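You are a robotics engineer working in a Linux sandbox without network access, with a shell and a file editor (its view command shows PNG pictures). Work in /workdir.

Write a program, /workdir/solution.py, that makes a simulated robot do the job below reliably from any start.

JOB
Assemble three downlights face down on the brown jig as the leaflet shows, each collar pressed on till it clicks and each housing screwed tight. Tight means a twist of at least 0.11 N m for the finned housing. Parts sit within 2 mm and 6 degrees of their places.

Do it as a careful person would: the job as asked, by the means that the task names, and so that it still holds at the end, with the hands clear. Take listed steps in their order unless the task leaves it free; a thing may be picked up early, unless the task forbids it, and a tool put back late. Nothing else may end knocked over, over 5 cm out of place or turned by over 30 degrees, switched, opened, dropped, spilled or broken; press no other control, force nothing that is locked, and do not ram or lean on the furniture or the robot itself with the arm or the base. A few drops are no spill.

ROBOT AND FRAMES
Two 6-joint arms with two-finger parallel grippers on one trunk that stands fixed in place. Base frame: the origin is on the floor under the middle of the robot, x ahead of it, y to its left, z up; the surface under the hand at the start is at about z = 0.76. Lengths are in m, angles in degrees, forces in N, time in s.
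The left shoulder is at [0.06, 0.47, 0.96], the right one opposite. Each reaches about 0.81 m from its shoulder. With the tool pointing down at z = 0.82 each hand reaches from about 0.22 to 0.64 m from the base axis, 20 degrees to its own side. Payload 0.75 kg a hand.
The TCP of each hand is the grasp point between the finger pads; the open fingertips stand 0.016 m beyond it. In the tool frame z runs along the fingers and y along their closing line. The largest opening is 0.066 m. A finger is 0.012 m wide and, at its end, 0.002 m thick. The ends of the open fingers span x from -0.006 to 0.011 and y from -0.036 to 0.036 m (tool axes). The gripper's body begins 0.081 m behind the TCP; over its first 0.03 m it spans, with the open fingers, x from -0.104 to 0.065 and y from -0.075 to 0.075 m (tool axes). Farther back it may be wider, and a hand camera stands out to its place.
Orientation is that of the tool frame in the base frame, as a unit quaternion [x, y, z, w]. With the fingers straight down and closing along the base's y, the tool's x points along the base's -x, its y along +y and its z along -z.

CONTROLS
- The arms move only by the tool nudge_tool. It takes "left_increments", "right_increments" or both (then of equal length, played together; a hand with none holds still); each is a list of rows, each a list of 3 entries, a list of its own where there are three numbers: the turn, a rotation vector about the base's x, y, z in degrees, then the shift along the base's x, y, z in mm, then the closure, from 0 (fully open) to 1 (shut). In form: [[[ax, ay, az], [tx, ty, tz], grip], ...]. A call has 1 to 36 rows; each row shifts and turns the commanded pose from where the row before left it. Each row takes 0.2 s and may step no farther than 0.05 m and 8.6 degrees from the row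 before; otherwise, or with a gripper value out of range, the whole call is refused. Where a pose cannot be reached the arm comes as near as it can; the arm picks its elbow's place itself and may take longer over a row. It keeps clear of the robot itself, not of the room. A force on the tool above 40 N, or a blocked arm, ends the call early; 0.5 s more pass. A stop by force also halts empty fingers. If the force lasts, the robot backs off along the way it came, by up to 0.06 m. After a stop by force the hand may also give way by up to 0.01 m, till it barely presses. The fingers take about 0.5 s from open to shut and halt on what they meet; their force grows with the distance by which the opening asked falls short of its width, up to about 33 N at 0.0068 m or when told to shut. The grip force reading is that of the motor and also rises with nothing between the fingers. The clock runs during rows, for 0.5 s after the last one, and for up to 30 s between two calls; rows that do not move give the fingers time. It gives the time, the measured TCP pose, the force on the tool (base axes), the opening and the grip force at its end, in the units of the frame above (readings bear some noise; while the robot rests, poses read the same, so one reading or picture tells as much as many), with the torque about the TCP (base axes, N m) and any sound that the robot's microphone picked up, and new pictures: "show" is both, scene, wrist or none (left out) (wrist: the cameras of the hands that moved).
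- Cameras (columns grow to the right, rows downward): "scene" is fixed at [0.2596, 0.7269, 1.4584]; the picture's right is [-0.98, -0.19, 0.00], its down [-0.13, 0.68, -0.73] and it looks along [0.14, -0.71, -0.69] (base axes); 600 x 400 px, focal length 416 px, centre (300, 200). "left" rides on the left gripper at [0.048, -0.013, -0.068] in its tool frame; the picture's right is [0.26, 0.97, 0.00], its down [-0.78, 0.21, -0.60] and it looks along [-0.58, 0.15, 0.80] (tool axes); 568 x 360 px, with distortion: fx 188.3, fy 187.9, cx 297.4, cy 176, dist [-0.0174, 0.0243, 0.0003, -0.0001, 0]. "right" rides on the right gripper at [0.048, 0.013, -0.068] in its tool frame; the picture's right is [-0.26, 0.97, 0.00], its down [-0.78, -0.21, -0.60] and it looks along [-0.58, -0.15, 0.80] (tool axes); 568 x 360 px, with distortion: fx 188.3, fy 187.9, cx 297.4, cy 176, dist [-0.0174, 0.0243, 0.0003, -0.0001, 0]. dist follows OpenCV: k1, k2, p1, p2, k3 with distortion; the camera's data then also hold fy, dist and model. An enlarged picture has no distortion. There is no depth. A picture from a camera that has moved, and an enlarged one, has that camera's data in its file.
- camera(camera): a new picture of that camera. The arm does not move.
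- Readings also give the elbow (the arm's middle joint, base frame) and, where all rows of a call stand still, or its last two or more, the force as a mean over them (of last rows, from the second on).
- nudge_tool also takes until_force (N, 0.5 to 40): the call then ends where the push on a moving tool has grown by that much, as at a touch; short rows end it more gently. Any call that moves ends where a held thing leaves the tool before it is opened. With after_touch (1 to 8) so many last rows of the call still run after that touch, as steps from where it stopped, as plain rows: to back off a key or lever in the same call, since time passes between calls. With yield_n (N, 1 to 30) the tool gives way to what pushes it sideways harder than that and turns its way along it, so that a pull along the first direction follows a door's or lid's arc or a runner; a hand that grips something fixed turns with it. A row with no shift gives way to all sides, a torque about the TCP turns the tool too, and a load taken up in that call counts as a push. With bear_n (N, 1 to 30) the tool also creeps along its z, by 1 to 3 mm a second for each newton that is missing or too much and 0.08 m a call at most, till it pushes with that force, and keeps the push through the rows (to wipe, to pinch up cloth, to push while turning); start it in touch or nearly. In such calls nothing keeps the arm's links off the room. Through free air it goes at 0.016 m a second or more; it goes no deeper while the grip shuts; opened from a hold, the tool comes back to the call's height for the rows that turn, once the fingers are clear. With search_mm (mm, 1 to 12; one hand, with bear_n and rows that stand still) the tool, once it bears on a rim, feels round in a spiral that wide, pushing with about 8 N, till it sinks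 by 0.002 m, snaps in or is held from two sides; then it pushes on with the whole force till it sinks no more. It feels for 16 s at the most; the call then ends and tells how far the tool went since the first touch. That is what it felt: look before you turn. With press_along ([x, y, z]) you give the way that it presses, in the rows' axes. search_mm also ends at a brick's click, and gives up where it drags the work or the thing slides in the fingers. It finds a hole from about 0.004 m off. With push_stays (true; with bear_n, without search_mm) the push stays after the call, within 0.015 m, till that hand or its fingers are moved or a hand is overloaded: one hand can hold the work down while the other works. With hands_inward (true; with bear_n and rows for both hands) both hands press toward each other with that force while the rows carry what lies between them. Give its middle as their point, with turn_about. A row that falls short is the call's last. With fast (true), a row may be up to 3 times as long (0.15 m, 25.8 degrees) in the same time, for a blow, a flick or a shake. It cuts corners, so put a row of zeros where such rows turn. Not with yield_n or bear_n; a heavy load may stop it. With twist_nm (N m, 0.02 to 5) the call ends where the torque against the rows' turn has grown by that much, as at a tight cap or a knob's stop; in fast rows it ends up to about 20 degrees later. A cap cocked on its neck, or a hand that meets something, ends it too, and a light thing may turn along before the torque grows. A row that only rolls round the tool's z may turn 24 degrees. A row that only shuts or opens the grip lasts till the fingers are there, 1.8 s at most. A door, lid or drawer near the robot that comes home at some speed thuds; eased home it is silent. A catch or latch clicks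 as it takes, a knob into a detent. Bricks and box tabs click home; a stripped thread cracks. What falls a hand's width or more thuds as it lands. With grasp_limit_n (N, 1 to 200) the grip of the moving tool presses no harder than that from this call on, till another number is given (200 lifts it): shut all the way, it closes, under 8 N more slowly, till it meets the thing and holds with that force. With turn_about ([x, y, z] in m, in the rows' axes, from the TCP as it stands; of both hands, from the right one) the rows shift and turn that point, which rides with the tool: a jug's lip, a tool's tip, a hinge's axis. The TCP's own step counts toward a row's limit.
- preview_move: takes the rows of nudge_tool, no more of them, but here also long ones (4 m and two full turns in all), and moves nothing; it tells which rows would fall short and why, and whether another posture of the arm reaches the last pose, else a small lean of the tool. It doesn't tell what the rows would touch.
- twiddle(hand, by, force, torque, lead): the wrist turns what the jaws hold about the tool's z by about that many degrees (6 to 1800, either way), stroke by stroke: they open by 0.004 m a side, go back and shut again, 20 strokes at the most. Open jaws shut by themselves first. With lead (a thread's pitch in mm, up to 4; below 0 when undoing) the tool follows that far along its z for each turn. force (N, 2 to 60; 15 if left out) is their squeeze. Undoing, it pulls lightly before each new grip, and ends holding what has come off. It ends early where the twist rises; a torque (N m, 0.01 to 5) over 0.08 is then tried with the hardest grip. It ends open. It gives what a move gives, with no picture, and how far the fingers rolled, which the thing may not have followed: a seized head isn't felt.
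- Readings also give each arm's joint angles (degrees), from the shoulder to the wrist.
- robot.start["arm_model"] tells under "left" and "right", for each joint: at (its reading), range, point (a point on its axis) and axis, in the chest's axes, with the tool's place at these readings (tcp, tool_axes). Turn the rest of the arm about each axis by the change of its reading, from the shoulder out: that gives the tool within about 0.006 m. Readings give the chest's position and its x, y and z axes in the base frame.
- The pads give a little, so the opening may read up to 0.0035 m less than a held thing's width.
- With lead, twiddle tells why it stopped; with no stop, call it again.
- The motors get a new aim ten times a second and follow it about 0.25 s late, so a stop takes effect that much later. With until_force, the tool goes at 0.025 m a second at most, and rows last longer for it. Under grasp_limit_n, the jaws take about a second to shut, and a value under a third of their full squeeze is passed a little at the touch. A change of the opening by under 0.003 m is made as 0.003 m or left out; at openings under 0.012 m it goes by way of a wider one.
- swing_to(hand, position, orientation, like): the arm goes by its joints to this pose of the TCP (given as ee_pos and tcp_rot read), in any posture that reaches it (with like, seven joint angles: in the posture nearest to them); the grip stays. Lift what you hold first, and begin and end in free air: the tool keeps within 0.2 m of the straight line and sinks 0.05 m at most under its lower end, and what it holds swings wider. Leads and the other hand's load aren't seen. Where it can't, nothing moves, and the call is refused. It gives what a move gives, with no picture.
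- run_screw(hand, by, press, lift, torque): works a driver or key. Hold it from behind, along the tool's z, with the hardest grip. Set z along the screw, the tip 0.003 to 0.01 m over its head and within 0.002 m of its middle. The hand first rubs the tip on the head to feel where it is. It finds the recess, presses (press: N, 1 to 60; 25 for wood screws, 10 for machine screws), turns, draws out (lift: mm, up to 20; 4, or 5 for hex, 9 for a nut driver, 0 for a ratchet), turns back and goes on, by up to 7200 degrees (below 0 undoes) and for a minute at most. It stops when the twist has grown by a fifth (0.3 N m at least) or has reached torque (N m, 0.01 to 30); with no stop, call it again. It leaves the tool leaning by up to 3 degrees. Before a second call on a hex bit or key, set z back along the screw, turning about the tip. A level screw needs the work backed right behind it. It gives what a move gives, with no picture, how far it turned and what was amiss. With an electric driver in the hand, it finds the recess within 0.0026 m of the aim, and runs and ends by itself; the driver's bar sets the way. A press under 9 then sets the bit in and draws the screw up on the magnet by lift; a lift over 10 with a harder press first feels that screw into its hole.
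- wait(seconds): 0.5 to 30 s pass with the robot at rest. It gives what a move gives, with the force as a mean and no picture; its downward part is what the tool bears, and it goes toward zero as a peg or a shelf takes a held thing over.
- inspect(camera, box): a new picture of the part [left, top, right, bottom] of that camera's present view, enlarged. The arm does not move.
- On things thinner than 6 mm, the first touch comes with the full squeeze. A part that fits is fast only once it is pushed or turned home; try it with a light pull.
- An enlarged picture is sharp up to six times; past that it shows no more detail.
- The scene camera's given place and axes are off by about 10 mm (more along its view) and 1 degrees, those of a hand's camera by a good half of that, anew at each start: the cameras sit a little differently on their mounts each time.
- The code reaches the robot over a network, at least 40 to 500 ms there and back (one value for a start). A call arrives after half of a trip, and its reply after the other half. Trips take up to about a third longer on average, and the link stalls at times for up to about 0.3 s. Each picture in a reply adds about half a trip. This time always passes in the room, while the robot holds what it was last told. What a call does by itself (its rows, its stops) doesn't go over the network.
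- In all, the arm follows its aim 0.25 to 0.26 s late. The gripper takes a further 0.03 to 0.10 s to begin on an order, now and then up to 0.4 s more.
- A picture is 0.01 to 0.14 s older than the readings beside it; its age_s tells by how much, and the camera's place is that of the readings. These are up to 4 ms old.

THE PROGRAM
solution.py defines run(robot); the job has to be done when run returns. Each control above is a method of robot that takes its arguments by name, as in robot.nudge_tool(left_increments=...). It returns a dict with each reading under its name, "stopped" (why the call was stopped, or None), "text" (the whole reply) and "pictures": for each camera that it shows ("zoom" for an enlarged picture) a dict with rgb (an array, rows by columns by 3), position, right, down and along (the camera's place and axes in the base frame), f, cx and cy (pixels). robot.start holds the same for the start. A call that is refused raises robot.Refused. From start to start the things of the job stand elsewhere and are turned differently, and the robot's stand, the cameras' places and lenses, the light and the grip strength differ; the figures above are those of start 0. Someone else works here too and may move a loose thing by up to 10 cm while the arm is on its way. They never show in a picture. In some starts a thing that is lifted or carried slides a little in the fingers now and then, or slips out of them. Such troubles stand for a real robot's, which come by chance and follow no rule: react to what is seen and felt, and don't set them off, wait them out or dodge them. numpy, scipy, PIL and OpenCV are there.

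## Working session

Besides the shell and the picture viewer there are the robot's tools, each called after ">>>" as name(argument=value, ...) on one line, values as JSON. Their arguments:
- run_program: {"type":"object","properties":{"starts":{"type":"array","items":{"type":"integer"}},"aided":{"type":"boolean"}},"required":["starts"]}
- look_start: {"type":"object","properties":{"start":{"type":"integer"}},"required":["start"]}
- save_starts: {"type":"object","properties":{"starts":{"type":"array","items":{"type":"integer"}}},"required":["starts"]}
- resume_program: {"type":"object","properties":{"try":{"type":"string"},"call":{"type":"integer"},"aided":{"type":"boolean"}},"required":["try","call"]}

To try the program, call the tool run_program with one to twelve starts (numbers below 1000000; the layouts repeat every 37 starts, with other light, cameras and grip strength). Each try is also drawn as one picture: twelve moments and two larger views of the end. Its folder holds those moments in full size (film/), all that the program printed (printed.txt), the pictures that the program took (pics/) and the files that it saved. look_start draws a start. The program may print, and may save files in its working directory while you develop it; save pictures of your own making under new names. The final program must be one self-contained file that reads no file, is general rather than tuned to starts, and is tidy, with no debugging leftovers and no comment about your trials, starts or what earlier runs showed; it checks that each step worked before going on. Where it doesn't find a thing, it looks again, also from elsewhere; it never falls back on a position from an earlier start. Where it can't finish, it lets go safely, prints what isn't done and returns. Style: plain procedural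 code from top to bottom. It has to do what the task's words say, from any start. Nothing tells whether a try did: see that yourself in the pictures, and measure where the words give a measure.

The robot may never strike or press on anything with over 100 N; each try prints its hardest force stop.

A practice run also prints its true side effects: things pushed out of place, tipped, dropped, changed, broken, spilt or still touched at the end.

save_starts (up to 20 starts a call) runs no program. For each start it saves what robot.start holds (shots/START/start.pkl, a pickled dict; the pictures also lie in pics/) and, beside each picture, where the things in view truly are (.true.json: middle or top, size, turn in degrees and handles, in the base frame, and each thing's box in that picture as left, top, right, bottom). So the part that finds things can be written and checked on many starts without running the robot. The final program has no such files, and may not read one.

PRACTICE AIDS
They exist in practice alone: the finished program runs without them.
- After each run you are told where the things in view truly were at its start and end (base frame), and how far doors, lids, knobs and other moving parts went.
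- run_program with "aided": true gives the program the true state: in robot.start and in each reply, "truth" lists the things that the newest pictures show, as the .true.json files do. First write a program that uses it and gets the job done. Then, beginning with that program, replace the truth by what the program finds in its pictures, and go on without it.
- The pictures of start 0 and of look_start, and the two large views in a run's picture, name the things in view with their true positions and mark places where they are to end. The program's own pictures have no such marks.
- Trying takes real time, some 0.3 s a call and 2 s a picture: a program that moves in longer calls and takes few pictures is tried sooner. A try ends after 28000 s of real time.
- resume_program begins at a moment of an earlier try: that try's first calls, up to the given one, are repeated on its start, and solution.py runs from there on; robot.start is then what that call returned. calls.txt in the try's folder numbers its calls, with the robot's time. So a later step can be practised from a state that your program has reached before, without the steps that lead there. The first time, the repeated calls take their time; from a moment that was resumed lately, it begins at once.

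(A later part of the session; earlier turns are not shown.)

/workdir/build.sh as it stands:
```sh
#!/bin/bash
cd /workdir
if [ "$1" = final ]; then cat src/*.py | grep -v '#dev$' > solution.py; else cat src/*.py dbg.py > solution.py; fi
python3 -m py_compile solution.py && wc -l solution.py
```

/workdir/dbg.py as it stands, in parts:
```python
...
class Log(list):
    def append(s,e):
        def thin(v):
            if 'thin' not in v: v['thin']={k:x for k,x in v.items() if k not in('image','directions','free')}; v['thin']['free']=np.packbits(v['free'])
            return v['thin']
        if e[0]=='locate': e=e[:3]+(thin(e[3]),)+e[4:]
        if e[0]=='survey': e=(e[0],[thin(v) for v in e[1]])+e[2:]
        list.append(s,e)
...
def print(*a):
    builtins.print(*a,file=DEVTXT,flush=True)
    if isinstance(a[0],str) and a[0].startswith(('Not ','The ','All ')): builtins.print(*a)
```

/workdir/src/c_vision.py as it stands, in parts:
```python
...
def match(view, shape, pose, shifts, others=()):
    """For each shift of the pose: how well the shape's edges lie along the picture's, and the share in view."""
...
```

```bash
cd /workdir && python3 - <<'EOF'
import glob,re,numpy as np
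tot=[];tq=[];last=[]
for f in sorted(glob.glob('runs/0[4-7]*/dev.txt')):
    L=open(f).read().split('\n'); S=[]
    for l in L:
        m=re.match(r'\s+stroke (-?\d+) (-?\d+) ([\d.]+) \[(.*?)\]',l)
        if m: S.append((int(m.group(1)),int(m.group(2)),float(m.group(4).split(',')[2])))
        m=re.match(r'\s+tight (\w+) (-?\d+)',l)
        if m and len(S)>2:
            tot.append(int(m.group(2))); tq.append([np.median([s[2] for s in S[:-2]]),S[-2][2],S[-1][2]]); last.append(S[-1][0]); S=[]
tq=np.array(tq)
print(len(tot),'total',np.percentile(tot,[0,5,50,95,100]),'last stroke',np.percentile(last,[0,50,100]))
print('torque z: running, 2nd last, last\n',np.percentile(tq,[0,5,50,95,100],axis=0).round(2))
EOF
grep -h "stroke " runs/077_start2023/dev.txt | tail -10 | sed 's/rin(.*hou/hou/' | cut -c1-130
```

```text
158 total [901.  903.  905.5 910.  913. ] last stroke [1. 2. 9.]
torque z: running, 2nd last, last
 [[-0.01 -0.25 -0.27]
 [ 0.02 -0.17 -0.22]
 [ 0.06 -0.01 -0.04]
 [ 0.14  0.06  0.02]
 [ 0.19  0.09  0.05]]
   stroke 3 905 0.0532 [0.02, -0.18, -0.06] [-7.9, -7.4, -0.1] hou(470,-11,17-80,t1,y136) col(470,-11,36-59,t1)
   stroke 120 0 0.0528 [0.11, -0.21, 0.05] [5.7, 2.8, -3.7] hou(470,-239,18-81,t0,y-23) mod(469,-240,52-62,t0)
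   stroke 120 120 0.053 [0.06, -0.21, 0.09] [3.6, 2.0, -0.6] hou(470,-240,18-80,t0,y-143) mod(470,-241,52-62,t0)
   stroke 120 240 0.0528 [-0.14, 0.15, 0.07] [8.4, 5.7, -0.1] hou(470,-240,18-80,t0,y97) mod(470,-241,52-62,t0)
   stroke 120 360 0.0528 [-0.15, 0.11, 0.06] [8.7, 4.7, -0.2] hou(470,-240,17-79,t0,y-22) mod(469,-240,52-62,t0)
   stroke 120 480 0.0528 [-0.06, 0.03, 0.03] [8.3, 5.2, -3.8] hou(470,-239,16-79,t1,y-141) mod(470,-240,52-62,t1)
   stroke 120 600 0.0528 [0.03, -0.18, 0.13] [4.3, 2.9, 0.5] hou(470,-240,16-78,t0,y99) mod(470,-241,52-62,t0)
   stroke 120 720 0.0526 [-0.07, 0.13, 0.07] [7.3, 4.1, 0.0] hou(470,-239,15-78,t1,y-21) mod(470,-239,52-62,t1)
   stroke 65 840 0.0528 [0.08, -0.12, -0.01] [-0.7, 0.3, -0.6] hou(470,-240,16-78,t0,y-84) mod(470,-241,52-62,t0)
   stroke 6 905 0.0524 [-0.03, -0.08, 0.03] [0.6, 0.4, -1.1] hou(470,-241,15-78,t0,y-83) mod(470,-241,52-62,t0)
```

>>> run_program(starts=[1103,1104,1105,1106,1107,1108,1109,1110,1111])

```text
start 1103: the program ran to its end; ended at 1340 s after 698 calls; force stops 0; side effects: none; picture: runs/082_start1103/film.png
truly, at the start (base frame, m): trim ring middle [0.343, -0.043, 0.766], turned -103.0 degrees; small bowl middle [0.273, 0.358, 0.773], turned -113.0 degrees; spot lens middle [0.306, -0.149, 0.765], turned 138.0 degrees; led module middle [0.368, -0.151, 0.765], turned 0.0 degrees; trim ring middle [0.369, 0.195, 0.766], turned -96.0 degrees; small bowl middle [0.247, 0.132, 0.773], turned 71.0 degrees; led module middle [0.274, -0.274, 0.765], turned 158.0 degrees; trim ring middle [0.561, 0.226, 0.766], turned 23.0 degrees; small bowl middle [0.369, 0.318, 0.773], turned -20.0 degrees; spot lens middle [0.348, -0.214, 0.765], turned 137.0 degrees; led module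 middle [0.576, -0.118, 0.765], turned 150.0 degrees; small collar middle [0.239, -0.096, 0.771], turned 81.0 degrees; finned housing middle [0.514, -0.498, 0.791], turned 119.0 degrees; small collar middle [0.746, -0.322, 0.771], turned 17.0 degrees; finned housing middle [0.424, -0.451, 0.791], turned -73.0 degrees; small collar middle [0.469, -0.315, 0.771], turned 47.0 degrees
truly, at the end (base frame, m): trim ring middle [0.47, -0.19, 0.778], turned -89.0 degrees; small bowl middle [0.47, -0.075, 0.788], turned -173.0 degrees; spot lens middle [0.47, -0.075, 0.804], turned 128.0 degrees; led module middle [0.47, -0.189, 0.817], turned -23.0 degrees; trim ring middle [0.47, 0.04, 0.778], turned -90.0 degrees; small bowl middle [0.47, 0.04, 0.788], turned 79.0 degrees; led module middle [0.471, -0.075, 0.817], turned 156.0 degrees; trim ring middle [0.47, -0.076, 0.778], turned -89.0 degrees; small bowl middle [0.47, -0.19, 0.788], turned -95.0 degrees; spot lens middle [0.469, -0.19, 0.804], turned 124.0 degrees; small collar middle [0.47, -0.075, 0.805], turned 100.0 degrees; finned housing middle [0.47, -0.076, 0.806], turned -20.0 degrees; small collar middle [0.47, 0.04, 0.805], turned 144.0 degrees; finned housing middle [0.47, 0.04, 0.806], turned 177.0 degrees; small collar middle [0.47, -0.19, 0.805], turned 53.0 degrees; finned housing middle [0.47, -0.19, 0.806], turned 126.0 degrees
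All three downlights are assembled.

start 1104: the program ran to its end; ended at 1282 s after 675 calls; force stops 0; side effects: none; picture: runs/082_start1104/film.png
truly, at the start (base frame, m): trim ring middle [0.297, 0.186, 0.766], turned -158.0 degrees; small bowl middle [0.331, 0.398, 0.773], turned -43.0 degrees; spot lens middle [0.436, 0.093, 0.765], turned 31.0 degrees; led module middle [0.561, 0.021, 0.765], turned 51.0 degrees; trim ring middle [0.414, 0.209, 0.766], turned -106.0 degrees; small bowl middle [0.381, 0.321, 0.773], turned -173.0 degrees; spot lens middle [0.25, -0.066, 0.765], turned 168.0 degrees; led module middle [0.257, -0.457, 0.765], turned -18.0 degrees; trim ring middle [0.533, 0.174, 0.766], turned -70.0 degrees; led module middle [0.295, -0.319, 0.765], turned -153.0 degrees; small collar middle [0.267, -0.212, 0.771], turned 163.0 degrees; finned housing middle [0.27, -0.529, 0.791], turned 14.0 degrees; small collar middle [0.349, -0.141, 0.771], turned 72.0 degrees; finned housing middle [0.405, -0.42, 0.791], turned 92.0 degrees; small collar middle [0.686, -0.321, 0.771], turned -43.0 degrees; finned housing middle [0.494, -0.508, 0.791], turned 34.0 degrees
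truly, at the end (base frame, m): trim ring middle [0.47, -0.24, 0.778], turned 90.0 degrees; small bowl middle [0.47, -0.125, 0.788], turned -115.0 degrees; led module middle [0.47, -0.009, 0.817], turned 39.0 degrees; trim ring middle [0.47, -0.125, 0.778], turned -89.0 degrees; small bowl middle [0.47, -0.24, 0.788], turned 115.0 degrees; spot lens middle [0.47, -0.125, 0.804], turned 143.0 degrees; trim ring middle [0.469, -0.01, 0.778], turned -90.0 degrees; small collar middle [0.47, -0.125, 0.805], turned 152.0 degrees; finned housing middle [0.47, -0.24, 0.806], turned -125.0 degrees; small collar middle [0.47, -0.24, 0.805], turned 50.0 degrees; finned housing middle [0.47, -0.125, 0.806], turned -57.0 degrees; finned housing middle [0.469, -0.01, 0.806], turned -96.0 degrees; wide downlight housing middle [0.659, 0.472, 0.777], turned -90.0 degrees
The ring is missing and is looked for.
All three downlights are assembled.

start 1105: the program ran to its end; ended at 1411 s after 728 calls; force stops 0; side effects: none; picture: runs/082_start1105/film.png
truly, at the start (base frame, m): trim ring middle [0.335, 0.236, 0.766], turned 71.0 degrees; small bowl middle [0.338, 0.339, 0.773], turned -162.0 degrees; spot lens middle [0.271, -0.087, 0.765], turned 136.0 degrees; led module middle [0.326, -0.18, 0.765], turned -101.0 degrees; trim ring middle [0.3, 0.429, 0.766], turned 4.0 degrees; small bowl middle [0.569, 0.445, 0.773], turned -18.0 degrees; led module middle [0.276, -0.17, 0.765], turned 86.0 degrees; trim ring middle [0.279, 0.121, 0.766], turned 8.0 degrees; small bowl middle [0.41, 0.42, 0.773], turned -32.0 degrees; spot lens middle [0.391, 0.008, 0.765], turned -14.0 degrees; led module middle [0.24, -0.295, 0.765], turned -128.0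 degrees; small collar middle [0.335, -0.277, 0.771], turned 122.0 degrees; finned housing middle [0.309, -0.377, 0.791], turned -160.0 degrees; small collar middle [0.506, -0.259, 0.771], turned 111.0 degrees; finned housing middle [0.416, -0.402, 0.791], turned 179.0 degrees; small collar middle [0.689, -0.392, 0.771], turned -3.0 degrees
truly, at the end (base frame, m): trim ring middle [0.47, 0.09, 0.778], turned 89.0 degrees; small bowl middle [0.47, -0.14, 0.788], turned 134.0 degrees; spot lens middle [0.47, -0.14, 0.804], turned 112.0 degrees; led module middle [0.469, -0.14, 0.817], turned -115.0 degrees; trim ring middle [0.471, -0.025, 0.778], turned -90.0 degrees; led module middle [0.47, -0.025, 0.817], turned 25.0 degrees; trim ring middle [0.47, -0.14, 0.778], turned -90.0 degrees; small bowl middle [0.47, -0.025, 0.788], turned -123.0 degrees; spot lens middle [0.47, -0.025, 0.804], turned 35.0 degrees; small collar middle [0.47, -0.14, 0.805], turned 117.0 degrees; finned housing middle [0.47, 0.09, 0.806], turned 99.0 degrees; small collar middle [0.47, -0.025, 0.805], turned 130.0 degrees; finned housing middle [0.471, -0.025, 0.806], turned -1.0 degrees; finned housing middle [0.47, -0.14, 0.806], turned -117.0 degrees; wide downlight housing middle [0.659, 0.572, 0.777], turned -90.0 degrees
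The ring is missing and is looked for.
The housing is missing and is looked for.
All three downlights are assembled.

start 1106: the program ran to its end; ended at 1371 s after 702 calls; force stops 0; side effects: none; picture: runs/082_start1106/film.png
truly, at the start (base frame, m): trim ring middle [0.333, 0.067, 0.766], turned 144.0 degrees; small bowl middle [0.308, 0.279, 0.773], turned 132.0 degrees; led module middle [0.413, -0.35, 0.765], turned -153.0 degrees; trim ring middle [0.485, 0.062, 0.766], turned -175.0 degrees; small bowl middle [0.444, 0.211, 0.773], turned 177.0 degrees; spot lens middle [0.34, -0.191, 0.765], turned -159.0 degrees; led module middle [0.542, -0.389, 0.765], turned 122.0 degrees; trim ring middle [0.502, 0.323, 0.766], turned -159.0 degrees; small bowl middle [0.574, 0.183, 0.773], turned 69.0 degrees; led module middle [0.601, -0.366, 0.765], turned -113.0 degrees; small collar middle [0.309, -0.399, 0.771], turned 108.0 degrees; finned housing middle [0.417, -0.269, 0.791], turned -121.0 degrees; small collar middle [0.443, -0.453, 0.771], turned 45.0 degrees; finned housing middle [0.754, -0.392, 0.791], turned -124.0 degrees; small collar middle [0.672, -0.301, 0.771], turned 136.0 degrees; finned housing middle [0.659, -0.504, 0.791], turned 164.0 degrees
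truly, at the end (base frame, m): trim ring middle [0.52, -0.175, 0.778], turned 91.0 degrees; small bowl middle [0.52, -0.29, 0.788], turned 69.0 degrees; led module middle [0.52, -0.06, 0.817], turned 168.0 degrees; trim ring middle [0.52, -0.06, 0.778], turned 90.0 degrees; small bowl middle [0.52, -0.175, 0.788], turned 113.0 degrees; spot lens middle [0.52, -0.06, 0.804], turned -109.0 degrees; trim ring middle [0.52, -0.29, 0.778], turned 91.0 degrees; small bowl middle [0.52, -0.06, 0.788], turned 20.0 degrees; small collar middle [0.52, -0.175, 0.805], turned 126.0 degrees; finned housing middle [0.52, -0.175, 0.806], turned 60.0 degrees; small collar middle [0.52, -0.29, 0.805], turned 62.0 degrees; finned housing middle [0.52, -0.29, 0.806], turned 108.0 degrees; finned housing middle [0.52, -0.06, 0.806], turned 25.0 degrees; wide downlight housing middle [0.709, 0.422, 0.777], turned -90.0 degrees
The ring is missing and is looked for.
All three downlights are assembled.

start 1107: the program ran to its end; ended at 1182 s after 648 calls; force stops 0; side effects: none; picture: runs/082_start1107/film.png
truly, at the start (base frame, m): trim ring middle [0.278, 0.033, 0.766], turned 154.0 degrees; small bowl middle [0.545, -0.015, 0.773], turned -10.0 degrees; spot lens middle [0.268, 0.125, 0.765], turned -22.0 degrees; led module middle [0.419, -0.54, 0.765], turned -12.0 degrees; trim ring middle [0.446, 0.032, 0.766], turned 102.0 degrees; small bowl middle [0.337, -0.087, 0.773], turned -103.0 degrees; led module middle [0.316, -0.312, 0.765], turned 115.0 degrees; trim ring middle [0.515, 0.219, 0.766], turned 139.0 degrees; small bowl middle [0.313, 0.21, 0.773], turned 20.0 degrees; led module middle [0.253, -0.209, 0.765], turned 59.0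 degrees; small collar middle [0.331, -0.186, 0.771], turned -28.0 degrees; finned housing middle [0.278, -0.629, 0.791], turned 94.0 degrees; small collar middle [0.584, -0.206, 0.771], turned 6.0 degrees; finned housing middle [0.662, -0.593, 0.791], turned -23.0 degrees; small collar middle [0.577, -0.284, 0.771], turned -29.0 degrees; finned housing middle [0.576, -0.487, 0.791], turned -171.0 degrees
truly, at the end (base frame, m): trim ring middle [0.47, -0.11, 0.778], turned 91.0 degrees; spot lens middle [0.47, -0.11, 0.804], turned -69.0 degrees; trim ring middle [0.47, -0.225, 0.778], turned 90.0 degrees; small bowl middle [0.47, -0.34, 0.788], turned -148.0 degrees; trim ring middle [0.47, -0.34, 0.778], turned 89.0 degrees; small bowl middle [0.47, -0.225, 0.788], turned -44.0 degrees; small collar middle [0.47, -0.225, 0.805], turned -47.0 degrees; finned housing middle [0.47, -0.225, 0.806], turned -16.0 degrees; finned housing middle [0.47, -0.34, 0.806], turned -174.0 degrees; finned housing middle [0.47, -0.11, 0.806], turned 49.0 degrees; wide downlight housing middle [0.659, 0.372, 0.777], turned -90.0 degrees; LED test bulb middle [0.567, 0.599, 0.69], turned 0.0 degrees; tape roll middle [0.65, 0.733, 0.786], turned -90.0 degrees
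All three downlights are assembled.

start 1108: the program ran to its end; ended at 1462 s after 696 calls; force stops 0; side effects: none; picture: runs/082_start1108/film.png
truly, at the start (base frame, m): trim ring middle [0.284, 0.214, 0.766], turned -94.0 degrees; small bowl middle [0.371, 0.479, 0.773], turned -137.0 degrees; led module middle [0.258, -0.356, 0.765], turned 80.0 degrees; trim ring middle [0.407, 0.329, 0.766], turned -158.0 degrees; small bowl middle [0.264, 0.372, 0.773], turned -46.0 degrees; led module middle [0.422, -0.274, 0.765], turned 174.0 degrees; trim ring middle [0.54, 0.249, 0.766], turned -84.0 degrees; small bowl middle [0.492, 0.452, 0.773], turned 157.0 degrees; led module middle [0.563, -0.13, 0.765], turned 116.0 degrees; small collar middle [0.305, -0.01, 0.771], turned 166.0 degrees; finned housing middle [0.583, -0.23, 0.791], turned 84.0 degrees; small collar middle [0.384, -0.141, 0.771], turned 8.0 degrees; finned housing middle [0.343, -0.389, 0.791], turned 142.0 degrees; small collar middle [0.498, -0.298, 0.771], turned 5.0 degrees; finned housing middle [0.542, -0.372, 0.791], turned -164.0 degrees; downlight leaflet middle [0.73, 0.068, 0.893], turned -96.0 degrees
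truly, at the end (base frame, m): trim ring middle [0.47, 0.09, 0.778], turned -89.0 degrees; small bowl middle [0.47, 0.09, 0.788], turned -174.0 degrees; trim ring middle [0.47, -0.14, 0.778], turned 91.0 degrees; small bowl middle [0.47, -0.14, 0.788], turned -106.0 degrees; led module middle [0.471, -0.14, 0.817], turned -178.0 degrees; trim ring middle [0.469, -0.025, 0.778], turned -90.0 degrees; small bowl middle [0.47, -0.025, 0.788], turned 64.0 degrees; small collar middle [0.47, -0.14, 0.805], turned 145.0 degrees; finned housing middle [0.47, -0.14, 0.806], turned -75.0 degrees; small collar middle [0.47, 0.09, 0.805], turned 81.0 degrees; finned housing middle [0.47, 0.09, 0.806], turned 23.0 degrees; small collar middle [0.47, -0.025, 0.805], turned 32.0 degrees; finned housing middle [0.469, -0.025, 0.806], turned 57.0 degrees; wide downlight housing middle [0.659, 0.572, 0.777], turned -90.0 degrees
All three downlights are assembled.

start 1109: the program ran to its end; ended at 1535 s after 675 calls; force stops 0; side effects: none; picture: runs/082_start1109/film.png
truly, at the start (base frame, m): trim ring middle [0.358, 0.096, 0.766], turned 54.0 degrees; small bowl middle [0.326, 0.435, 0.773], turned 41.0 degrees; led module middle [0.501, -0.299, 0.765], turned 99.0 degrees; trim ring middle [0.42, 0.276, 0.766], turned -90.0 degrees; small bowl middle [0.324, 0.328, 0.773], turned 103.0 degrees; led module middle [0.312, -0.149, 0.765], turned 155.0 degrees; trim ring middle [0.554, 0.22, 0.766], turned -87.0 degrees; small bowl middle [0.527, 0.393, 0.773], turned 107.0 degrees; spot lens middle [0.251, -0.182, 0.765], turned -136.0 degrees; led module middle [0.608, -0.257, 0.765], turned 105.0 degrees; small collar middle [0.565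, -0.421, 0.771], turned 0.0 degrees; finned housing middle [0.278, -0.368, 0.791], turned -40.0 degrees; small collar middle [0.6, -0.343, 0.771], turned 55.0 degrees; finned housing middle [0.417, -0.316, 0.791], turned 12.0 degrees; small collar middle [0.559, -0.007, 0.771], turned 140.0 degrees; finned housing middle [0.652, -0.154, 0.791], turned 128.0 degrees
truly, at the end (base frame, m): trim ring middle [0.47, -0.026, 0.778], turned 91.0 degrees; small bowl middle [0.47, -0.025, 0.788], turned 57.0 degrees; led module middle [0.47, -0.141, 0.817], turned 114.0 degrees; trim ring middle [0.47, 0.089, 0.778], turned -89.0 degrees; small bowl middle [0.47, -0.14, 0.788], turned 49.0 degrees; led module middle [0.471, 0.089, 0.817], turned -153.0 degrees; trim ring middle [0.47, -0.14, 0.778], turned -90.0 degrees; spot lens middle [0.47, -0.14, 0.804], turned -161.0 degrees; finned housing middle [0.47, 0.089, 0.806], turned -139.0 degrees; finned housing middle [0.47, -0.026, 0.806], turned -108.0 degrees; small collar middle [0.47, 0.09, 0.805], turned 132.0 degrees; finned housing middle [0.47, -0.14, 0.806], turned -73.0 degrees; wide downlight housing middle [0.659, 0.572, 0.777], turned -90.0 degrees
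All three downlights are assembled.

start 1110: the program ran to its end; ended at 1670 s after 706 calls; force stops 0; side effects: none; picture: runs/082_start1110/film.png
truly, at the start (base frame, m): trim ring middle [0.274, 0.132, 0.766], turned 2.0 degrees; small bowl middle [0.388, 0.307, 0.773], turned 72.0 degrees; spot lens middle [0.248, -0.04, 0.765], turned 70.0 degrees; led module middle [0.393, -0.309, 0.765], turned -129.0 degrees; trim ring middle [0.394, 0.181, 0.766], turned 84.0 degrees; small bowl middle [0.303, 0.323, 0.773], turned -97.0 degrees; spot lens middle [0.356, -0.027, 0.765], turned 72.0 degrees; led module middle [0.556, -0.003, 0.765], turned 162.0 degrees; trim ring middle [0.523, 0.19, 0.766], turned 23.0 degrees; small bowl middle [0.413, 0.399, 0.773], turned 155.0 degrees; spot lens middle [0.291, -0.318, 0.765], turned -133.0 degrees; led module middle [0.245, -0.182, 0.765], turned 13.0 degrees; small collar middle [0.301, -0.214, 0.771], turned -90.0 degrees; finned housing middle [0.272, -0.425, 0.791], turned -164.0 degrees; small collar middle [0.654, -0.243, 0.771], turned -178.0 degrees; finned housing middle [0.395, -0.432, 0.791], turned -118.0 degrees
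truly, at the end (base frame, m): trim ring middle [0.47, -0.076, 0.778], turned -89.0 degrees; small bowl middle [0.47, 0.04, 0.788], turned 42.0 degrees; trim ring middle [0.47, 0.041, 0.778], turned 91.0 degrees; small bowl middle [0.47, -0.076, 0.788], turned -148.0 degrees; spot lens middle [0.471, -0.19, 0.804], turned 39.0 degrees; trim ring middle [0.47, -0.19, 0.778], turned -89.0 degrees; small bowl middle [0.47, -0.19, 0.788], turned 73.0 degrees; finned housing middle [0.47, -0.19, 0.806], turned 37.0 degrees; finned housing middle [0.47, 0.041, 0.806], turned 123.0 degrees; finned housing middle [0.47, -0.076, 0.806], turned 164.0 degrees; wide downlight housing middle [0.659, 0.522, 0.777], turned -90.0 degrees
All three downlights are assembled.

start 1111: the program ran to its end; ended at 1372 s after 698 calls; force stops 0; side effects: none; picture: runs/082_start1111/film.png
truly, at the start (base frame, m): trim ring middle [0.396, 0.292, 0.766], turned 11.0 degrees; small bowl middle [0.243, 0.426, 0.773], turned 171.0 degrees; spot lens middle [0.333, 0.38, 0.765], turned 161.0 degrees; led module middle [0.384, -0.048, 0.765], turned 56.0 degrees; trim ring middle [0.463, 0.541, 0.766], turned 159.0 degrees; small bowl middle [0.417, 0.405, 0.773], turned 134.0 degrees; led module middle [0.253, 0.008, 0.765], turned 134.0 degrees; trim ring middle [0.554, 0.239, 0.766], turned 80.0 degrees; small bowl middle [0.575, 0.381, 0.773], turned -144.0 degrees; led module middle [0.449, -0.236, 0.765], turned 102.0 degrees; small collar middle [0.502, -0.333, 0.771], turned -3.0 degrees; finned housing middle [0.268, -0.299, 0.791], turned -177.0 degrees; small collar middle [0.351, -0.171, 0.771], turned 174.0 degrees; finned housing middle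 [0.417, -0.359, 0.791], turned -86.0 degrees; small collar middle [0.362, -0.252, 0.771], turned -175.0 degrees; finned housing middle [0.587, -0.169, 0.791], turned -18.0 degrees
truly, at the end (base frame, m): trim ring middle [0.47, -0.09, 0.778], turned -90.0 degrees; small bowl middle [0.47, -0.09, 0.788], turned 103.0 degrees; led module middle [0.47, 0.025, 0.817], turned 25.0 degrees; trim ring middle [0.47, 0.14, 0.778], turned 90.0 degrees; small bowl middle [0.47, 0.025, 0.788], turned 94.0 degrees; led module middle [0.47, 0.14, 0.817], turned 163.0 degrees; trim ring middle [0.47, 0.025, 0.778], turned 89.0 degrees; small bowl middle [0.47, 0.14, 0.788], turned -174.0 degrees; led module middle [0.471, -0.089, 0.817], turned 113.0 degrees; small collar middle [0.47, -0.09, 0.805], turned 20.0 degrees; finned housing middle [0.47, 0.025, 0.806], turned 52.0 degrees; small collar middle [0.47, 0.14, 0.805], turned -157.0 degrees; finned housing middle [0.47, 0.14, 0.806], turned 174.0 degrees; small collar middle [0.47, 0.025, 0.805], turned -135.0 degrees; finned housing middle [0.47, -0.09, 0.806], turned 172.0 degrees; wide downlight housing middle [0.659, 0.622, 0.777], turned -90.0 degrees
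All three downlights are assembled.
```

>>> run_program(starts=[1112,1113,1114,1115,1116,1117,1118,1119])

```text
start 1112: the program ran to its end; ended at 1429 s after 722 calls; force stops 0; side effects: none; picture: runs/083_start1112/film.png
truly, at the start (base frame, m): trim ring middle [0.297, 0.233, 0.766], turned -108.0 degrees; small bowl middle [0.378, 0.369, 0.773], turned -54.0 degrees; led module middle [0.353, -0.142, 0.765], turned 145.0 degrees; trim ring middle [0.418, 0.269, 0.766], turned -97.0 degrees; small bowl middle [0.352, 0.452, 0.773], turned -126.0 degrees; led module middle [0.291, -0.459, 0.765], turned -120.0 degrees; trim ring middle [0.528, 0.239, 0.766], turned 177.0 degrees; small bowl middle [0.49, 0.441, 0.773], turned -81.0 degrees; spot lens middle [0.336, -0.07, 0.765], turned 12.0 degrees; led module middle [0.311, 0.037, 0.765], turned -94.0 degrees; small collar middle [0.598, -0.306, 0.771], turned 112.0 degrees; finned housing middle [0.378, -0.314, 0.791], turned -1.0 degrees; small collar middle [0.353, -0.241, 0.771], turned 40.0 degrees; finned housing middle [0.51, -0.368, 0.791], turned -74.0 degrees; small collar middle [0.484, -0.271, 0.771], turned -20.0 degrees; finned housing middle [0.604, -0.223, 0.791], turned -166.0 degrees
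truly, at the end (base frame, m): trim ring middle [0.47, 0.091, 0.778], turned -89.0 degrees; led module middle [0.471, -0.14, 0.817], turned 132.0 degrees; trim ring middle [0.47, -0.14, 0.778], turned -90.0 degrees; small bowl middle [0.47, 0.09, 0.788], turned -166.0 degrees; trim ring middle [0.47, -0.025, 0.778], turned 91.0 degrees; led module middle [0.47, 0.09, 0.817], turned -74.0 degrees; finned housing middle [0.47, 0.091, 0.806], turned -129.0 degrees; small collar middle [0.47, 0.09, 0.805], turned 59.0 degrees; finned housing middle [0.47, -0.025, 0.806], turned 147.0 degrees; finned housing middle [0.47, -0.14, 0.806], turned 33.0 degrees; wide downlight housing middle [0.659, 0.572, 0.777], turned -90.0 degrees
The collar is missing and is looked for.
All three downlights are assembled.

start 1113: the program ran to its end; ended at 1428 s after 724 calls; force stops 0; side effects: none; picture: runs/083_start1113/film.png
truly, at the start (base frame, m): trim ring middle [0.317, 0.157, 0.766], turned 82.0 degrees; small bowl middle [0.536, 0.165, 0.773], turned -80.0 degrees; led module middle [0.665, -0.129, 0.765], turned -8.0 degrees; trim ring middle [0.33, 0.035, 0.766], turned -166.0 degrees; small bowl middle [0.605, 0.163, 0.773], turned 85.0 degrees; spot lens middle [0.3, -0.225, 0.765], turned 174.0 degrees; led module middle [0.513, -0.297, 0.765], turned 75.0 degrees; trim ring middle [0.573, 0.265, 0.766], turned -173.0 degrees; small bowl middle [0.466, 0.353, 0.773], turned 76.0 degrees; led module middle [0.596, -0.402, 0.765], turned -141.0 degrees; small collar middle [0.327, -0.338, 0.771], turned 119.0 degrees; finned housing middle [0.673, -0.47, 0.791], turned -33.0 degrees; small collar middle [0.64, -0.205, 0.771], turned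 -4.0 degrees; finned housing middle [0.43, -0.451, 0.791], turned -73.0 degrees; small collar middle [0.395, -0.216, 0.771], turned -23.0 degrees; finned housing middle [0.41, -0.34, 0.791], turned -19.0 degrees
truly, at the end (base frame, m): trim ring middle [0.52, -0.075, 0.778], turned 90.0 degrees; small bowl middle [0.52, 0.04, 0.788], turned -92.0 degrees; trim ring middle [0.52, -0.189, 0.778], turned -89.0 degrees; small bowl middle [0.52, -0.075, 0.788], turned 35.0 degrees; led module middle [0.52, -0.189, 0.817], turned 83.0 degrees; trim ring middle [0.52, 0.04, 0.778], turned 91.0 degrees; small collar middle [0.52, -0.075, 0.805], turned -162.0 degrees; finned housing middle [0.52, -0.189, 0.806], turned 178.0 degrees; finned housing middle [0.52, 0.04, 0.806], turned -172.0 degrees; small collar middle [0.52, -0.189, 0.805], turned -35.0 degrees; finned housing middle [0.52, -0.075, 0.806], turned -178.0 degrees; wide downlight housing middle [0.709, 0.522, 0.777], turned -90.0 degrees
The ring is missing and is looked for.
All three downlights are assembled.

start 1114: the program ran to its end; ended at 1496 s after 669 calls; force stops 1, the hardest at 40 N; side effects: none; picture: runs/083_start1114/film.png
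truly, at the start (base frame, m): trim ring middle [0.334, 0.187, 0.766], turned -79.0 degrees; small bowl middle [0.274, 0.279, 0.773], turned -99.0 degrees; led module middle [0.582, -0.058, 0.765], turned -96.0 degrees; trim ring middle [0.354, -0.053, 0.766], turned 70.0 degrees; small bowl middle [0.45, 0.215, 0.773], turned 48.0 degrees; led module middle [0.322, -0.402, 0.765], turned 86.0 degrees; trim ring middle [0.515, 0.119, 0.766], turned -92.0 degrees; small bowl middle [0.619, 0.331, 0.773], turned 116.0 degrees; led module middle [0.257, -0.073, 0.765], turned 112.0 degrees; small collar middle [0.259, -0.298, 0.771], turned 151.0 degrees; finned housing middle [0.349, -0.244, 0.791], turned 128.0 degrees; small collar middle [0.489, -0.442, 0.771], turned 167.0 degrees; finned housing middle [0.606, -0.442, 0.791], turned 43.0 degrees; small collar middle [0.629, -0.225, 0.771], turned -132.0 degrees; finned housing middle [0.29, -0.513, 0.791], turned -105.0 degrees
truly, at the end (base frame, m): trim ring middle [0.47, -0.24, 0.778], turned -90.0 degrees; small bowl middle [0.47, -0.125, 0.788], turned -141.0 degrees; trim ring middle [0.47, -0.125, 0.778], turned 91.0 degrees; small bowl middle [0.47, -0.24, 0.788], turned -24.0 degrees; led module middle [0.471, -0.24, 0.817], turned 90.0 degrees; trim ring middle [0.47, -0.01, 0.778], turned -90.0 degrees; small bowl middle [0.47, -0.01, 0.788], turned 87.0 degrees; led module middle [0.47, -0.125, 0.817], turned 89.0 degrees; small collar middle [0.47, -0.24, 0.805], turned 136.0 degrees; finned housing middle [0.47, -0.24, 0.806], turned -62.0 degrees; small collar middle [0.47, -0.125, 0.805], turned -156.0 degrees; finned housing middle [0.47, -0.01, 0.806], turned -87.0 degrees; finned housing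 middle [0.47, -0.125, 0.806], turned 126.0 degrees; wide downlight housing middle [0.659, 0.472, 0.777], turned -90.0 degrees
The bowl is missing and is looked for.
All three downlights are assembled.

start 1115: the program ran to its end; ended at 1332 s after 723 calls; force stops 0; side effects: none; picture: runs/083_start1115/film.png
truly, at the start (base frame, m): trim ring middle [0.351, 0.099, 0.766], turned -58.0 degrees; small bowl middle [0.351, 0.314, 0.773], turned -14.0 degrees; spot lens middle [0.381, -0.066, 0.765], turned -168.0 degrees; led module middle [0.411, -0.209, 0.765], turned -65.0 degrees; trim ring middle [0.474, 0.196, 0.766], turned -90.0 degrees; small bowl middle [0.432, 0.381, 0.773], turned 126.0 degrees; led module middle [0.316, -0.353, 0.765], turned -43.0 degrees; trim ring middle [0.586, 0.134, 0.766], turned 109.0 degrees; small bowl middle [0.331, 0.208, 0.773], turned 10.0 degrees; led module middle [0.546, -0.45, 0.765], turned -27.0 degrees; small collar middle [0.42, -0.007, 0.771], turned -86.0 degrees; finned housing middle [0.326, -0.442, 0.791], turned 114.0 degrees; small collar middle [0.65, -0.338, 0.771], turned -45.0 degrees; finned housing middle [0.426, -0.427, 0.791], turned 43.0 degrees; small collar middle [0.58, -0.333, 0.771], turned 147.0 degrees; finned housing middle [0.63, -0.444, 0.791], turned -110.0 degrees
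truly, at the end (base frame, m): trim ring middle [0.52, -0.19, 0.778], turned -89.0 degrees; small bowl middle [0.52, -0.19, 0.788], turned -78.0 degrees; spot lens middle [0.52, -0.191, 0.804], turned 168.0 degrees; led module middle [0.52, -0.075, 0.817], turned -63.0 degrees; trim ring middle [0.52, 0.04, 0.778], turned -90.0 degrees; small bowl middle [0.52, 0.04, 0.788], turned 145.0 degrees; trim ring middle [0.519, -0.075, 0.778], turned 90.0 degrees; small bowl middle [0.52, -0.075, 0.788], turned -29.0 degrees; small collar middle [0.52, -0.075, 0.805], turned -94.0 degrees; finned housing middle [0.52, -0.19, 0.806], turned -46.0 degrees; finned housing middle [0.52, 0.04, 0.806], turned -68.0 degrees; small collar middle [0.52, -0.19, 0.805], turned 163.0 degrees; finned housing middle [0.519, -0.075, 0.806], turned 110.0 degrees; wide downlight housing middle [0.709, 0.522, 0.777], turned -90.0 degrees
All three downlights are assembled.

start 1116: the program ran to its end; ended at 1402 s after 713 calls; force stops 0; side effects: none; picture: runs/083_start1116/film.png
truly, at the start (base frame, m): trim ring middle [0.362, 0.223, 0.766], turned -92.0 degrees; small bowl middle [0.434, 0.025, 0.773], turned 127.0 degrees; spot lens middle [0.379, -0.041, 0.765], turned 85.0 degrees; led module middle [0.393, -0.226, 0.765], turned 174.0 degrees; trim ring middle [0.45, 0.188, 0.766], turned -92.0 degrees; small bowl middle [0.471, 0.327, 0.773], turned 135.0 degrees; led module middle [0.33, -0.504, 0.765], turned 152.0 degrees; trim ring middle [0.569, 0.138, 0.766], turned -177.0 degrees; small bowl middle [0.618, 0.37, 0.773], turned -75.0 degrees; led module middle [0.388, -0.467, 0.765], turned -62.0 degrees; small collar middle [0.529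, -0.456, 0.771], turned -77.0 degrees; finned housing middle [0.354, -0.348, 0.791], turned -73.0 degrees; small collar middle [0.395, -0.167, 0.771], turned -123.0 degrees; finned housing middle [0.493, -0.373, 0.791], turned -97.0 degrees; small collar middle [0.68, -0.362, 0.771], turned 121.0 degrees; finned housing middle [0.669, -0.165, 0.791], turned 4.0 degrees
truly, at the end (base frame, m): trim ring middle [0.52, -0.191, 0.778], turned -89.0 degrees; small bowl middle [0.52, -0.075, 0.788], turned 117.0 degrees; spot lens middle [0.52, -0.19, 0.804], turned 63.0 degrees; led module middle [0.521, -0.074, 0.817], turned -138.0 degrees; trim ring middle [0.52, 0.04, 0.778], turned -90.0 degrees; trim ring middle [0.52, -0.075, 0.778], turned 91.0 degrees; finned housing middle [0.52, 0.04, 0.806], turned 166.0 degrees; small collar middle [0.52, -0.19, 0.805], turned -137.0 degrees; finned housing middle [0.52, -0.075, 0.806], turned 114.0 degrees; small collar middle [0.52, 0.04, 0.805], turned -170.0 degrees; finned housing middle [0.52, -0.191, 0.806], turned 155.0 degrees
All three downlights are assembled.

start 1117: the program ran to its end; ended at 1577 s after 723 calls; force stops 0; side effects: none; picture: runs/083_start1117/film.png
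truly, at the start (base frame, m): trim ring middle [0.342, -0.021, 0.766], turned 5.0 degrees; small bowl middle [0.394, 0.167, 0.773], turned -147.0 degrees; led module middle [0.665, -0.147, 0.765], turned 160.0 degrees; trim ring middle [0.437, 0.272, 0.766], turned 123.0 degrees; small bowl middle [0.522, 0.375, 0.773], turned 40.0 degrees; spot lens middle [0.436, -0.167, 0.765], turned -161.0 degrees; led module middle [0.409, 0.066, 0.765], turned 129.0 degrees; trim ring middle [0.569, 0.208, 0.766], turned -68.0 degrees; small bowl middle [0.422, 0.436, 0.773], turned -61.0 degrees; spot lens middle [0.375, -0.196, 0.765], turned -61.0 degrees; led module middle [0.436, -0.047, 0.765], turned -85.0 degrees; small collar middle [0.397, -0.256, 0.771], turned 127.0 degrees; finned housing middle [0.333, -0.483, 0.791], turned -130.0 degrees; small collar middle [0.508, -0.456, 0.771], turned -97.0 degrees; finned housing middle [0.522, -0.364, 0.791], turned 11.0 degrees; small collar middle [0.618, -0.286, 0.771], turned 98.0 degrees
truly, at the end (base frame, m): trim ring middle [0.52, -0.19, 0.778], turned 91.0 degrees; small bowl middle [0.52, -0.19, 0.788], turned 163.0 degrees; trim ring middle [0.52, -0.074, 0.778], turned 91.0 degrees; spot lens middle [0.52, 0.04, 0.804], turned -95.0 degrees; led module middle [0.52, -0.074, 0.817], turned 109.0 degrees; trim ring middle [0.52, 0.04, 0.778], turned -89.0 degrees; small bowl middle [0.52, -0.075, 0.788], turned -138.0 degrees; spot lens middle [0.52, -0.075, 0.804], turned -59.0 degrees; led module middle [0.521, -0.19, 0.817], turned -67.0 degrees; small collar middle [0.52, -0.19, 0.805], turned 128.0 degrees; finned housing middle [0.52, 0.04, 0.806], turned 131.0 degrees; small collar middle [0.52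, 0.04, 0.805], turned -23.0 degrees; finned housing middle [0.52, -0.074, 0.806], turned -138.0 degrees; finned housing middle [0.52, -0.19, 0.806], turned -118.0 degrees; wide downlight housing middle [0.709, 0.522, 0.777], turned -90.0 degrees
All three downlights are assembled.

start 1118: the program ran to its end; ended at 1217 s after 664 calls; force stops 0; side effects: none; picture: runs/083_start1118/film.png
truly, at the start (base frame, m): trim ring middle [0.303, 0.252, 0.766], turned 151.0 degrees; small bowl middle [0.58, 0.166, 0.773], turned -121.0 degrees; led module middle [0.244, -0.317, 0.765], turned -109.0 degrees; trim ring middle [0.418, -0.009, 0.766], turned 21.0 degrees; small bowl middle [0.263, 0.139, 0.773], turned -94.0 degrees; led module middle [0.37, -0.274, 0.765], turned 12.0 degrees; trim ring middle [0.456, 0.305, 0.766], turned -156.0 degrees; small bowl middle [0.575, -0.041, 0.773], turned 16.0 degrees; spot lens middle [0.253, -0.087, 0.765], turned -138.0 degrees; led module middle [0.276, -0.658, 0.765], turned 138.0 degrees; small collar middle [0.305, -0.246, 0.771], turned -27.0 degrees; finned housing middle [0.388, -0.637, 0.791], turned -55.0 degrees; small collar middle [0.452, -0.45, 0.771], turned -65.0 degrees; finned housing middle [0.342, -0.457, 0.791], turned 131.0 degrees; small collar middle [0.599, -0.282, 0.771], turned -104.0 degrees; finned housing middle [0.59, -0.404, 0.791], turned 173.0 degrees
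truly, at the end (base frame, m): trim ring middle [0.47, -0.11, 0.778], turned 91.0 degrees; small bowl middle [0.47, -0.11, 0.788], turned 169.0 degrees; trim ring middle [0.47, -0.34, 0.778], turned -91.0 degrees; small bowl middle [0.47, -0.226, 0.788], turned -132.0 degrees; led module middle [0.47, -0.226, 0.817], turned 11.0 degrees; trim ring middle [0.47, -0.226, 0.778], turned 91.0 degrees; spot lens middle [0.47, -0.11, 0.804], turned -159.0 degrees; small collar middle [0.47, -0.11, 0.805], turned -27.0 degrees; finned housing middle [0.47, -0.11, 0.806], turned -164.0 degrees; small collar middle [0.47, -0.226, 0.805], turned -37.0 degrees; finned housing middle [0.47, -0.226, 0.806], turned -18.0 degrees; finned housing middle [0.47, -0.34, 0.806], turned 2.0 degrees; wide downlight housing middle [0.659, 0.372, 0.777], turned -90.0 degrees; tape roll middle [0.65, 0.733, 0.786], turned -90.0 degrees
The bowl is missing and is looked for.
All three downlights are assembled.

start 1119: the program ran to its end; ended at 1342 s after 708 calls; force stops 0; side effects: none; picture: runs/083_start1119/film.png
truly, at the start (base frame, m): trim ring middle [0.283, 0.273, 0.766], turned 57.0 degrees; small bowl middle [0.313, 0.113, 0.773], turned -114.0 degrees; spot lens middle [0.297, 0.029, 0.765], turned 144.0 degrees; led module middle [0.544, -0.345, 0.765], turned 71.0 degrees; trim ring middle [0.4, 0.229, 0.766], turned -109.0 degrees; small bowl middle [0.506, 0.426, 0.773], turned 87.0 degrees; led module middle [0.254, -0.214, 0.765], turned 174.0 degrees; trim ring middle [0.513, 0.256, 0.766], turned -84.0 degrees; small bowl middle [0.358, 0.455, 0.773], turned 18.0 degrees; spot lens middle [0.319, -0.278, 0.765], turned -2.0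 degrees; led module middle [0.337, -0.038, 0.765], turned 55.0 degrees; small collar middle [0.405, -0.251, 0.771], turned -84.0 degrees; finned housing middle [0.338, -0.152, 0.791], turned 51.0 degrees; small collar middle [0.567, -0.145, 0.771], turned -9.0 degrees; finned housing middle [0.593, -0.228, 0.791], turned -35.0 degrees; small collar middle [0.504, -0.263, 0.771], turned -15.0 degrees
truly, at the end (base frame, m): trim ring middle [0.47, -0.026, 0.778], turned 90.0 degrees; small bowl middle [0.47, -0.141, 0.788], turned -142.0 degrees; spot lens middle [0.47, -0.141, 0.804], turned 114.0 degrees; trim ring middle [0.47, -0.141, 0.778], turned -89.0 degrees; small bowl middle [0.47, -0.026, 0.788], turned 85.0 degrees; trim ring middle [0.47, 0.09, 0.778], turned -90.0 degrees; small bowl middle [0.47, 0.09, 0.788], turned -22.0 degrees; led module middle [0.47, -0.141, 0.817], turned 33.0 degrees; small collar middle [0.47, -0.026, 0.805], turned -88.0 degrees; finned housing middle [0.47, -0.026, 0.806], turned -129.0 degrees; small collar middle [0.47, 0.09, 0.805], turned 72.0 degrees; finned housing middle [0.47, -0.141, 0.806], turned 166.0 degrees; small collar middle [0.47, -0.141, 0.805], turned 3.0 degrees; finned housing middle [0.47, 0.09, 0.806], turned 149.0 degrees; wide downlight housing middle [0.659, 0.572, 0.777], turned -90.0 degrees
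The bowl is missing and is looked for.
All three downlights are assembled.
```

```bash
cd /workdir && cmp solution.py old/final_e.py && echo same; grep -v "nudge_tool$\|inspect$\|swing_to$" runs/083_start1114/calls.txt | head; grep -l "STOPPED.*force" runs/*/dev.txt | head -20; grep -h "STOPPED" runs/0[4-7]*/dev.txt | sed 's/row [0-9]*/row N/; s/[0-9.]* N m/X Nm/g' | cut -c1-110 | sort | uniq -c | sort -rn | head; ./build.sh
```

```text
same
runs/047_start31/dev.txt
runs/068_start2001/dev.txt
runs/070_start2008/dev.txt
    214    STOPPED stopped in row N (right hand): the torque grew by the amount asked; the commanded pose is now the m
    102    STOPPED stopped in row N (left hand): the torque grew by the amount asked; the commanded pose is now the me
      4    STOPPED stopped in row N (right hand): the force on the tool passed its limit at 40 N (the readings are fro
      2    STOPPED stopped in row N (right hand): the held thing left the tool; the commanded pose is now the measured
      2    STOPPED stopped in row N (left hand): the held thing left the tool; the commanded pose is now the measured 
      1    STOPPED stopped in row N (right hand): the force on the tool passed its limit at 47 N (the readings are fro
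      1    STOPPED stopped in row N (right hand): the force on the tool passed its limit at 41 N (the readings are fro
      1    STOPPED stopped in row N (left hand): the force on the tool passed its limit at 40 N (the readings are from
1992 solution.py
```

>>> run_program(starts=[1114,1077], aided=true)

```text
start 1114: the program ran to its end; ended at 1467 s after 650 calls; force stops 0; side effects: none; picture: runs/084_start1114/film.png
truly, at the start (base frame, m): trim ring middle [0.334, 0.187, 0.766], turned -79.0 degrees; small bowl middle [0.274, 0.279, 0.773], turned -99.0 degrees; led module middle [0.582, -0.058, 0.765], turned -96.0 degrees; trim ring middle [0.354, -0.053, 0.766], turned 70.0 degrees; small bowl middle [0.45, 0.215, 0.773], turned 48.0 degrees; led module middle [0.322, -0.402, 0.765], turned 86.0 degrees; trim ring middle [0.515, 0.119, 0.766], turned -92.0 degrees; small bowl middle [0.619, 0.331, 0.773], turned 116.0 degrees; led module middle [0.257, -0.073, 0.765], turned 112.0 degrees; small collar middle [0.259, -0.298, 0.771], turned 151.0 degrees; finned housing middle [0.349, -0.244, 0.791], turned 128.0 degrees; small collar middle [0.489, -0.442, 0.771], turned 167.0 degrees; finned housing middle [0.606, -0.442, 0.791], turned 43.0 degrees; small collar middle [0.629, -0.225, 0.771], turned -132.0 degrees; finned housing middle [0.29, -0.513, 0.791], turned -105.0 degrees
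truly, at the end (base frame, m): trim ring middle [0.47, -0.24, 0.778], turned -89.0 degrees; small bowl middle [0.47, -0.125, 0.788], turned -129.0 degrees; trim ring middle [0.47, -0.125, 0.778], turned 91.0 degrees; small bowl middle [0.47, -0.24, 0.788], turned -14.0 degrees; led module middle [0.47, -0.241, 0.817], turned 93.0 degrees; trim ring middle [0.47, -0.01, 0.778], turned -89.0 degrees; small bowl middle [0.47, -0.01, 0.788], turned 78.0 degrees; led module middle [0.471, -0.124, 0.817], turned 92.0 degrees; small collar middle [0.47, -0.24, 0.805], turned 139.0 degrees; finned housing middle [0.47, -0.24, 0.806], turned -60.0 degrees; small collar middle [0.47, -0.125, 0.805], turned -154.0 degrees; finned housing middle [0.47, -0.01, 0.806], turned -86.0 degrees; finned housing middle [0.47, -0.125, 0.806], turned 127.0 degrees; wide downlight housing middle [0.659, 0.472, 0.777], turned -90.0 degrees
All three downlights are assembled.

start 1077: the program ran to its end; ended at 1243 s after 661 calls; force stops 0; side effects: none; picture: runs/084_start1077/film.png
truly, at the start (base frame, m): trim ring middle [0.334, 0.187, 0.766], turned -79.0 degrees; small bowl middle [0.274, 0.279, 0.773], turned -99.0 degrees; led module middle [0.582, -0.058, 0.765], turned -96.0 degrees; trim ring middle [0.354, -0.053, 0.766], turned 70.0 degrees; small bowl middle [0.45, 0.215, 0.773], turned 48.0 degrees; led module middle [0.322, -0.402, 0.765], turned 86.0 degrees; trim ring middle [0.515, 0.119, 0.766], turned -92.0 degrees; small bowl middle [0.619, 0.331, 0.773], turned 116.0 degrees; spot lens middle [0.51, -0.365, 0.765], turned -138.0 degrees; led module middle [0.257, -0.073, 0.765], turned 112.0 degrees; small collar middle [0.259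, -0.298, 0.771], turned 151.0 degrees; finned housing middle [0.349, -0.244, 0.791], turned 128.0 degrees; small collar middle [0.489, -0.442, 0.771], turned 167.0 degrees; finned housing middle [0.606, -0.442, 0.791], turned 43.0 degrees; small collar middle [0.629, -0.225, 0.771], turned -132.0 degrees; finned housing middle [0.29, -0.513, 0.791], turned -105.0 degrees
truly, at the end (base frame, m): trim ring middle [0.47, -0.24, 0.778], turned -89.0 degrees; small bowl middle [0.47, -0.125, 0.788], turned -143.0 degrees; trim ring middle [0.47, -0.125, 0.778], turned 90.0 degrees; small bowl middle [0.47, -0.24, 0.788], turned -11.0 degrees; trim ring middle [0.471, -0.01, 0.778], turned -90.0 degrees; small bowl middle [0.47, -0.01, 0.788], turned 79.0 degrees; spot lens middle [0.47, -0.126, 0.804], turned -116.0 degrees; led module middle [0.47, -0.125, 0.817], turned 88.0 degrees; finned housing middle [0.47, -0.24, 0.806], turned -61.0 degrees; finned housing middle [0.471, -0.01, 0.806], turned -87.0 degrees; finned housing middle [0.47, -0.125, 0.806], turned 126.0 degrees; wide downlight housing middle [0.659, 0.472, 0.777], turned -90.0 degrees
All three downlights are assembled.
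```

```bash
cd /workdir && cp old/final_e.py solution.py && cat runs/075_start1077/printed.txt; python3 - <<'EOF'
for run in ['083_start1114','075_start1077']:
    L=[l.split() for l in open(f'/workdir/runs/{run}/calls.txt') if l[0].isdigit()]
    s=''.join({'nudge_tool':'n','inspect':'i','swing_to':'S'}.get(l[3],'?') for l in L)
    print(run,len(s))
    for k in range(0,len(s),100): print(k+1,s[k:k+100])
EOF
```

```text
All three downlights are assembled.
083_start1114 669
1 SSnninininininininininininnininininininininininininininininininininininininininnininininininininnnin
101 innnininiSnninnnininnnininiSnninnininnninSnnnnnininnnininiSnninnnininnnninSnnnnnininnnininiSnninnnin
201 ninininininnininnSnninSnnnnnininnnnnnnnnnnininiSnninnnininnnininiSnninnnininnnininiSnninniininnninin
301 iSnninnnininnnnnininiSnninnnininnnnininiSnninninnnSnnnininnnnininiSnninninnnSnnnininnnnininiiSnniiin
401 ninnnSnnnininnnininiSnninnininnnininiSnninnininnnininiSnninininnnnininiSnninninnnSnnnnSnnnnSnnnnSnnn
501 nSnnnnSnnnnSnnnnSSnnnnSSnnninnininnnnininiSnnininnnSnnnnSnnnnSnnnnSnnnnSnnnnSnnnnSnnnnSSnnnnSSnnninn
601 ininnnnininiSnnininnnSnnnnSnnnnSnnnnSnnnnSnnnnSnnnnSnnnnSSnnnnSSnnnin
075_start1077 649
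1 SSnninininininininininininnininininininininininininininininininininininininininnininininininininnnin
101 innnininiSnninnnininnninSnnnnnininnnininiSnninnnininnnininiSnninnininnSnninSnnnnnininnnininiSnninnni
201 ninnnninSnnnnnininnnininiSnninnnininnnnnnnnnininiSnninnnininnnininiSnninnininnnininiSnninnnininnnini
301 niSnninnnininnnininiSnninninnnSnnnininnnnininiSnninninnnSnnnininnnininiSnninninnnSnnnininnnininiSnni
401 nnininnnininiSnninnininnnininiSnninininnnnininiSnninninnnSnnnnSnnnnSnnnnSnnnnSnnnnSnnnnSnnnnSSnnnnSS
501 nnninnininnnnnnininiSnnininnnSnnnnSnnnnSnnnnSnnnnSnnnnSnnnnSnnnnSSnnnnSSnnniinnininnnnininiSnninninn
601 nSnnnnSnnnnSnnnnSnnnnSnnnnSnnnnSnnnnSSnnnnSSnnnin
```

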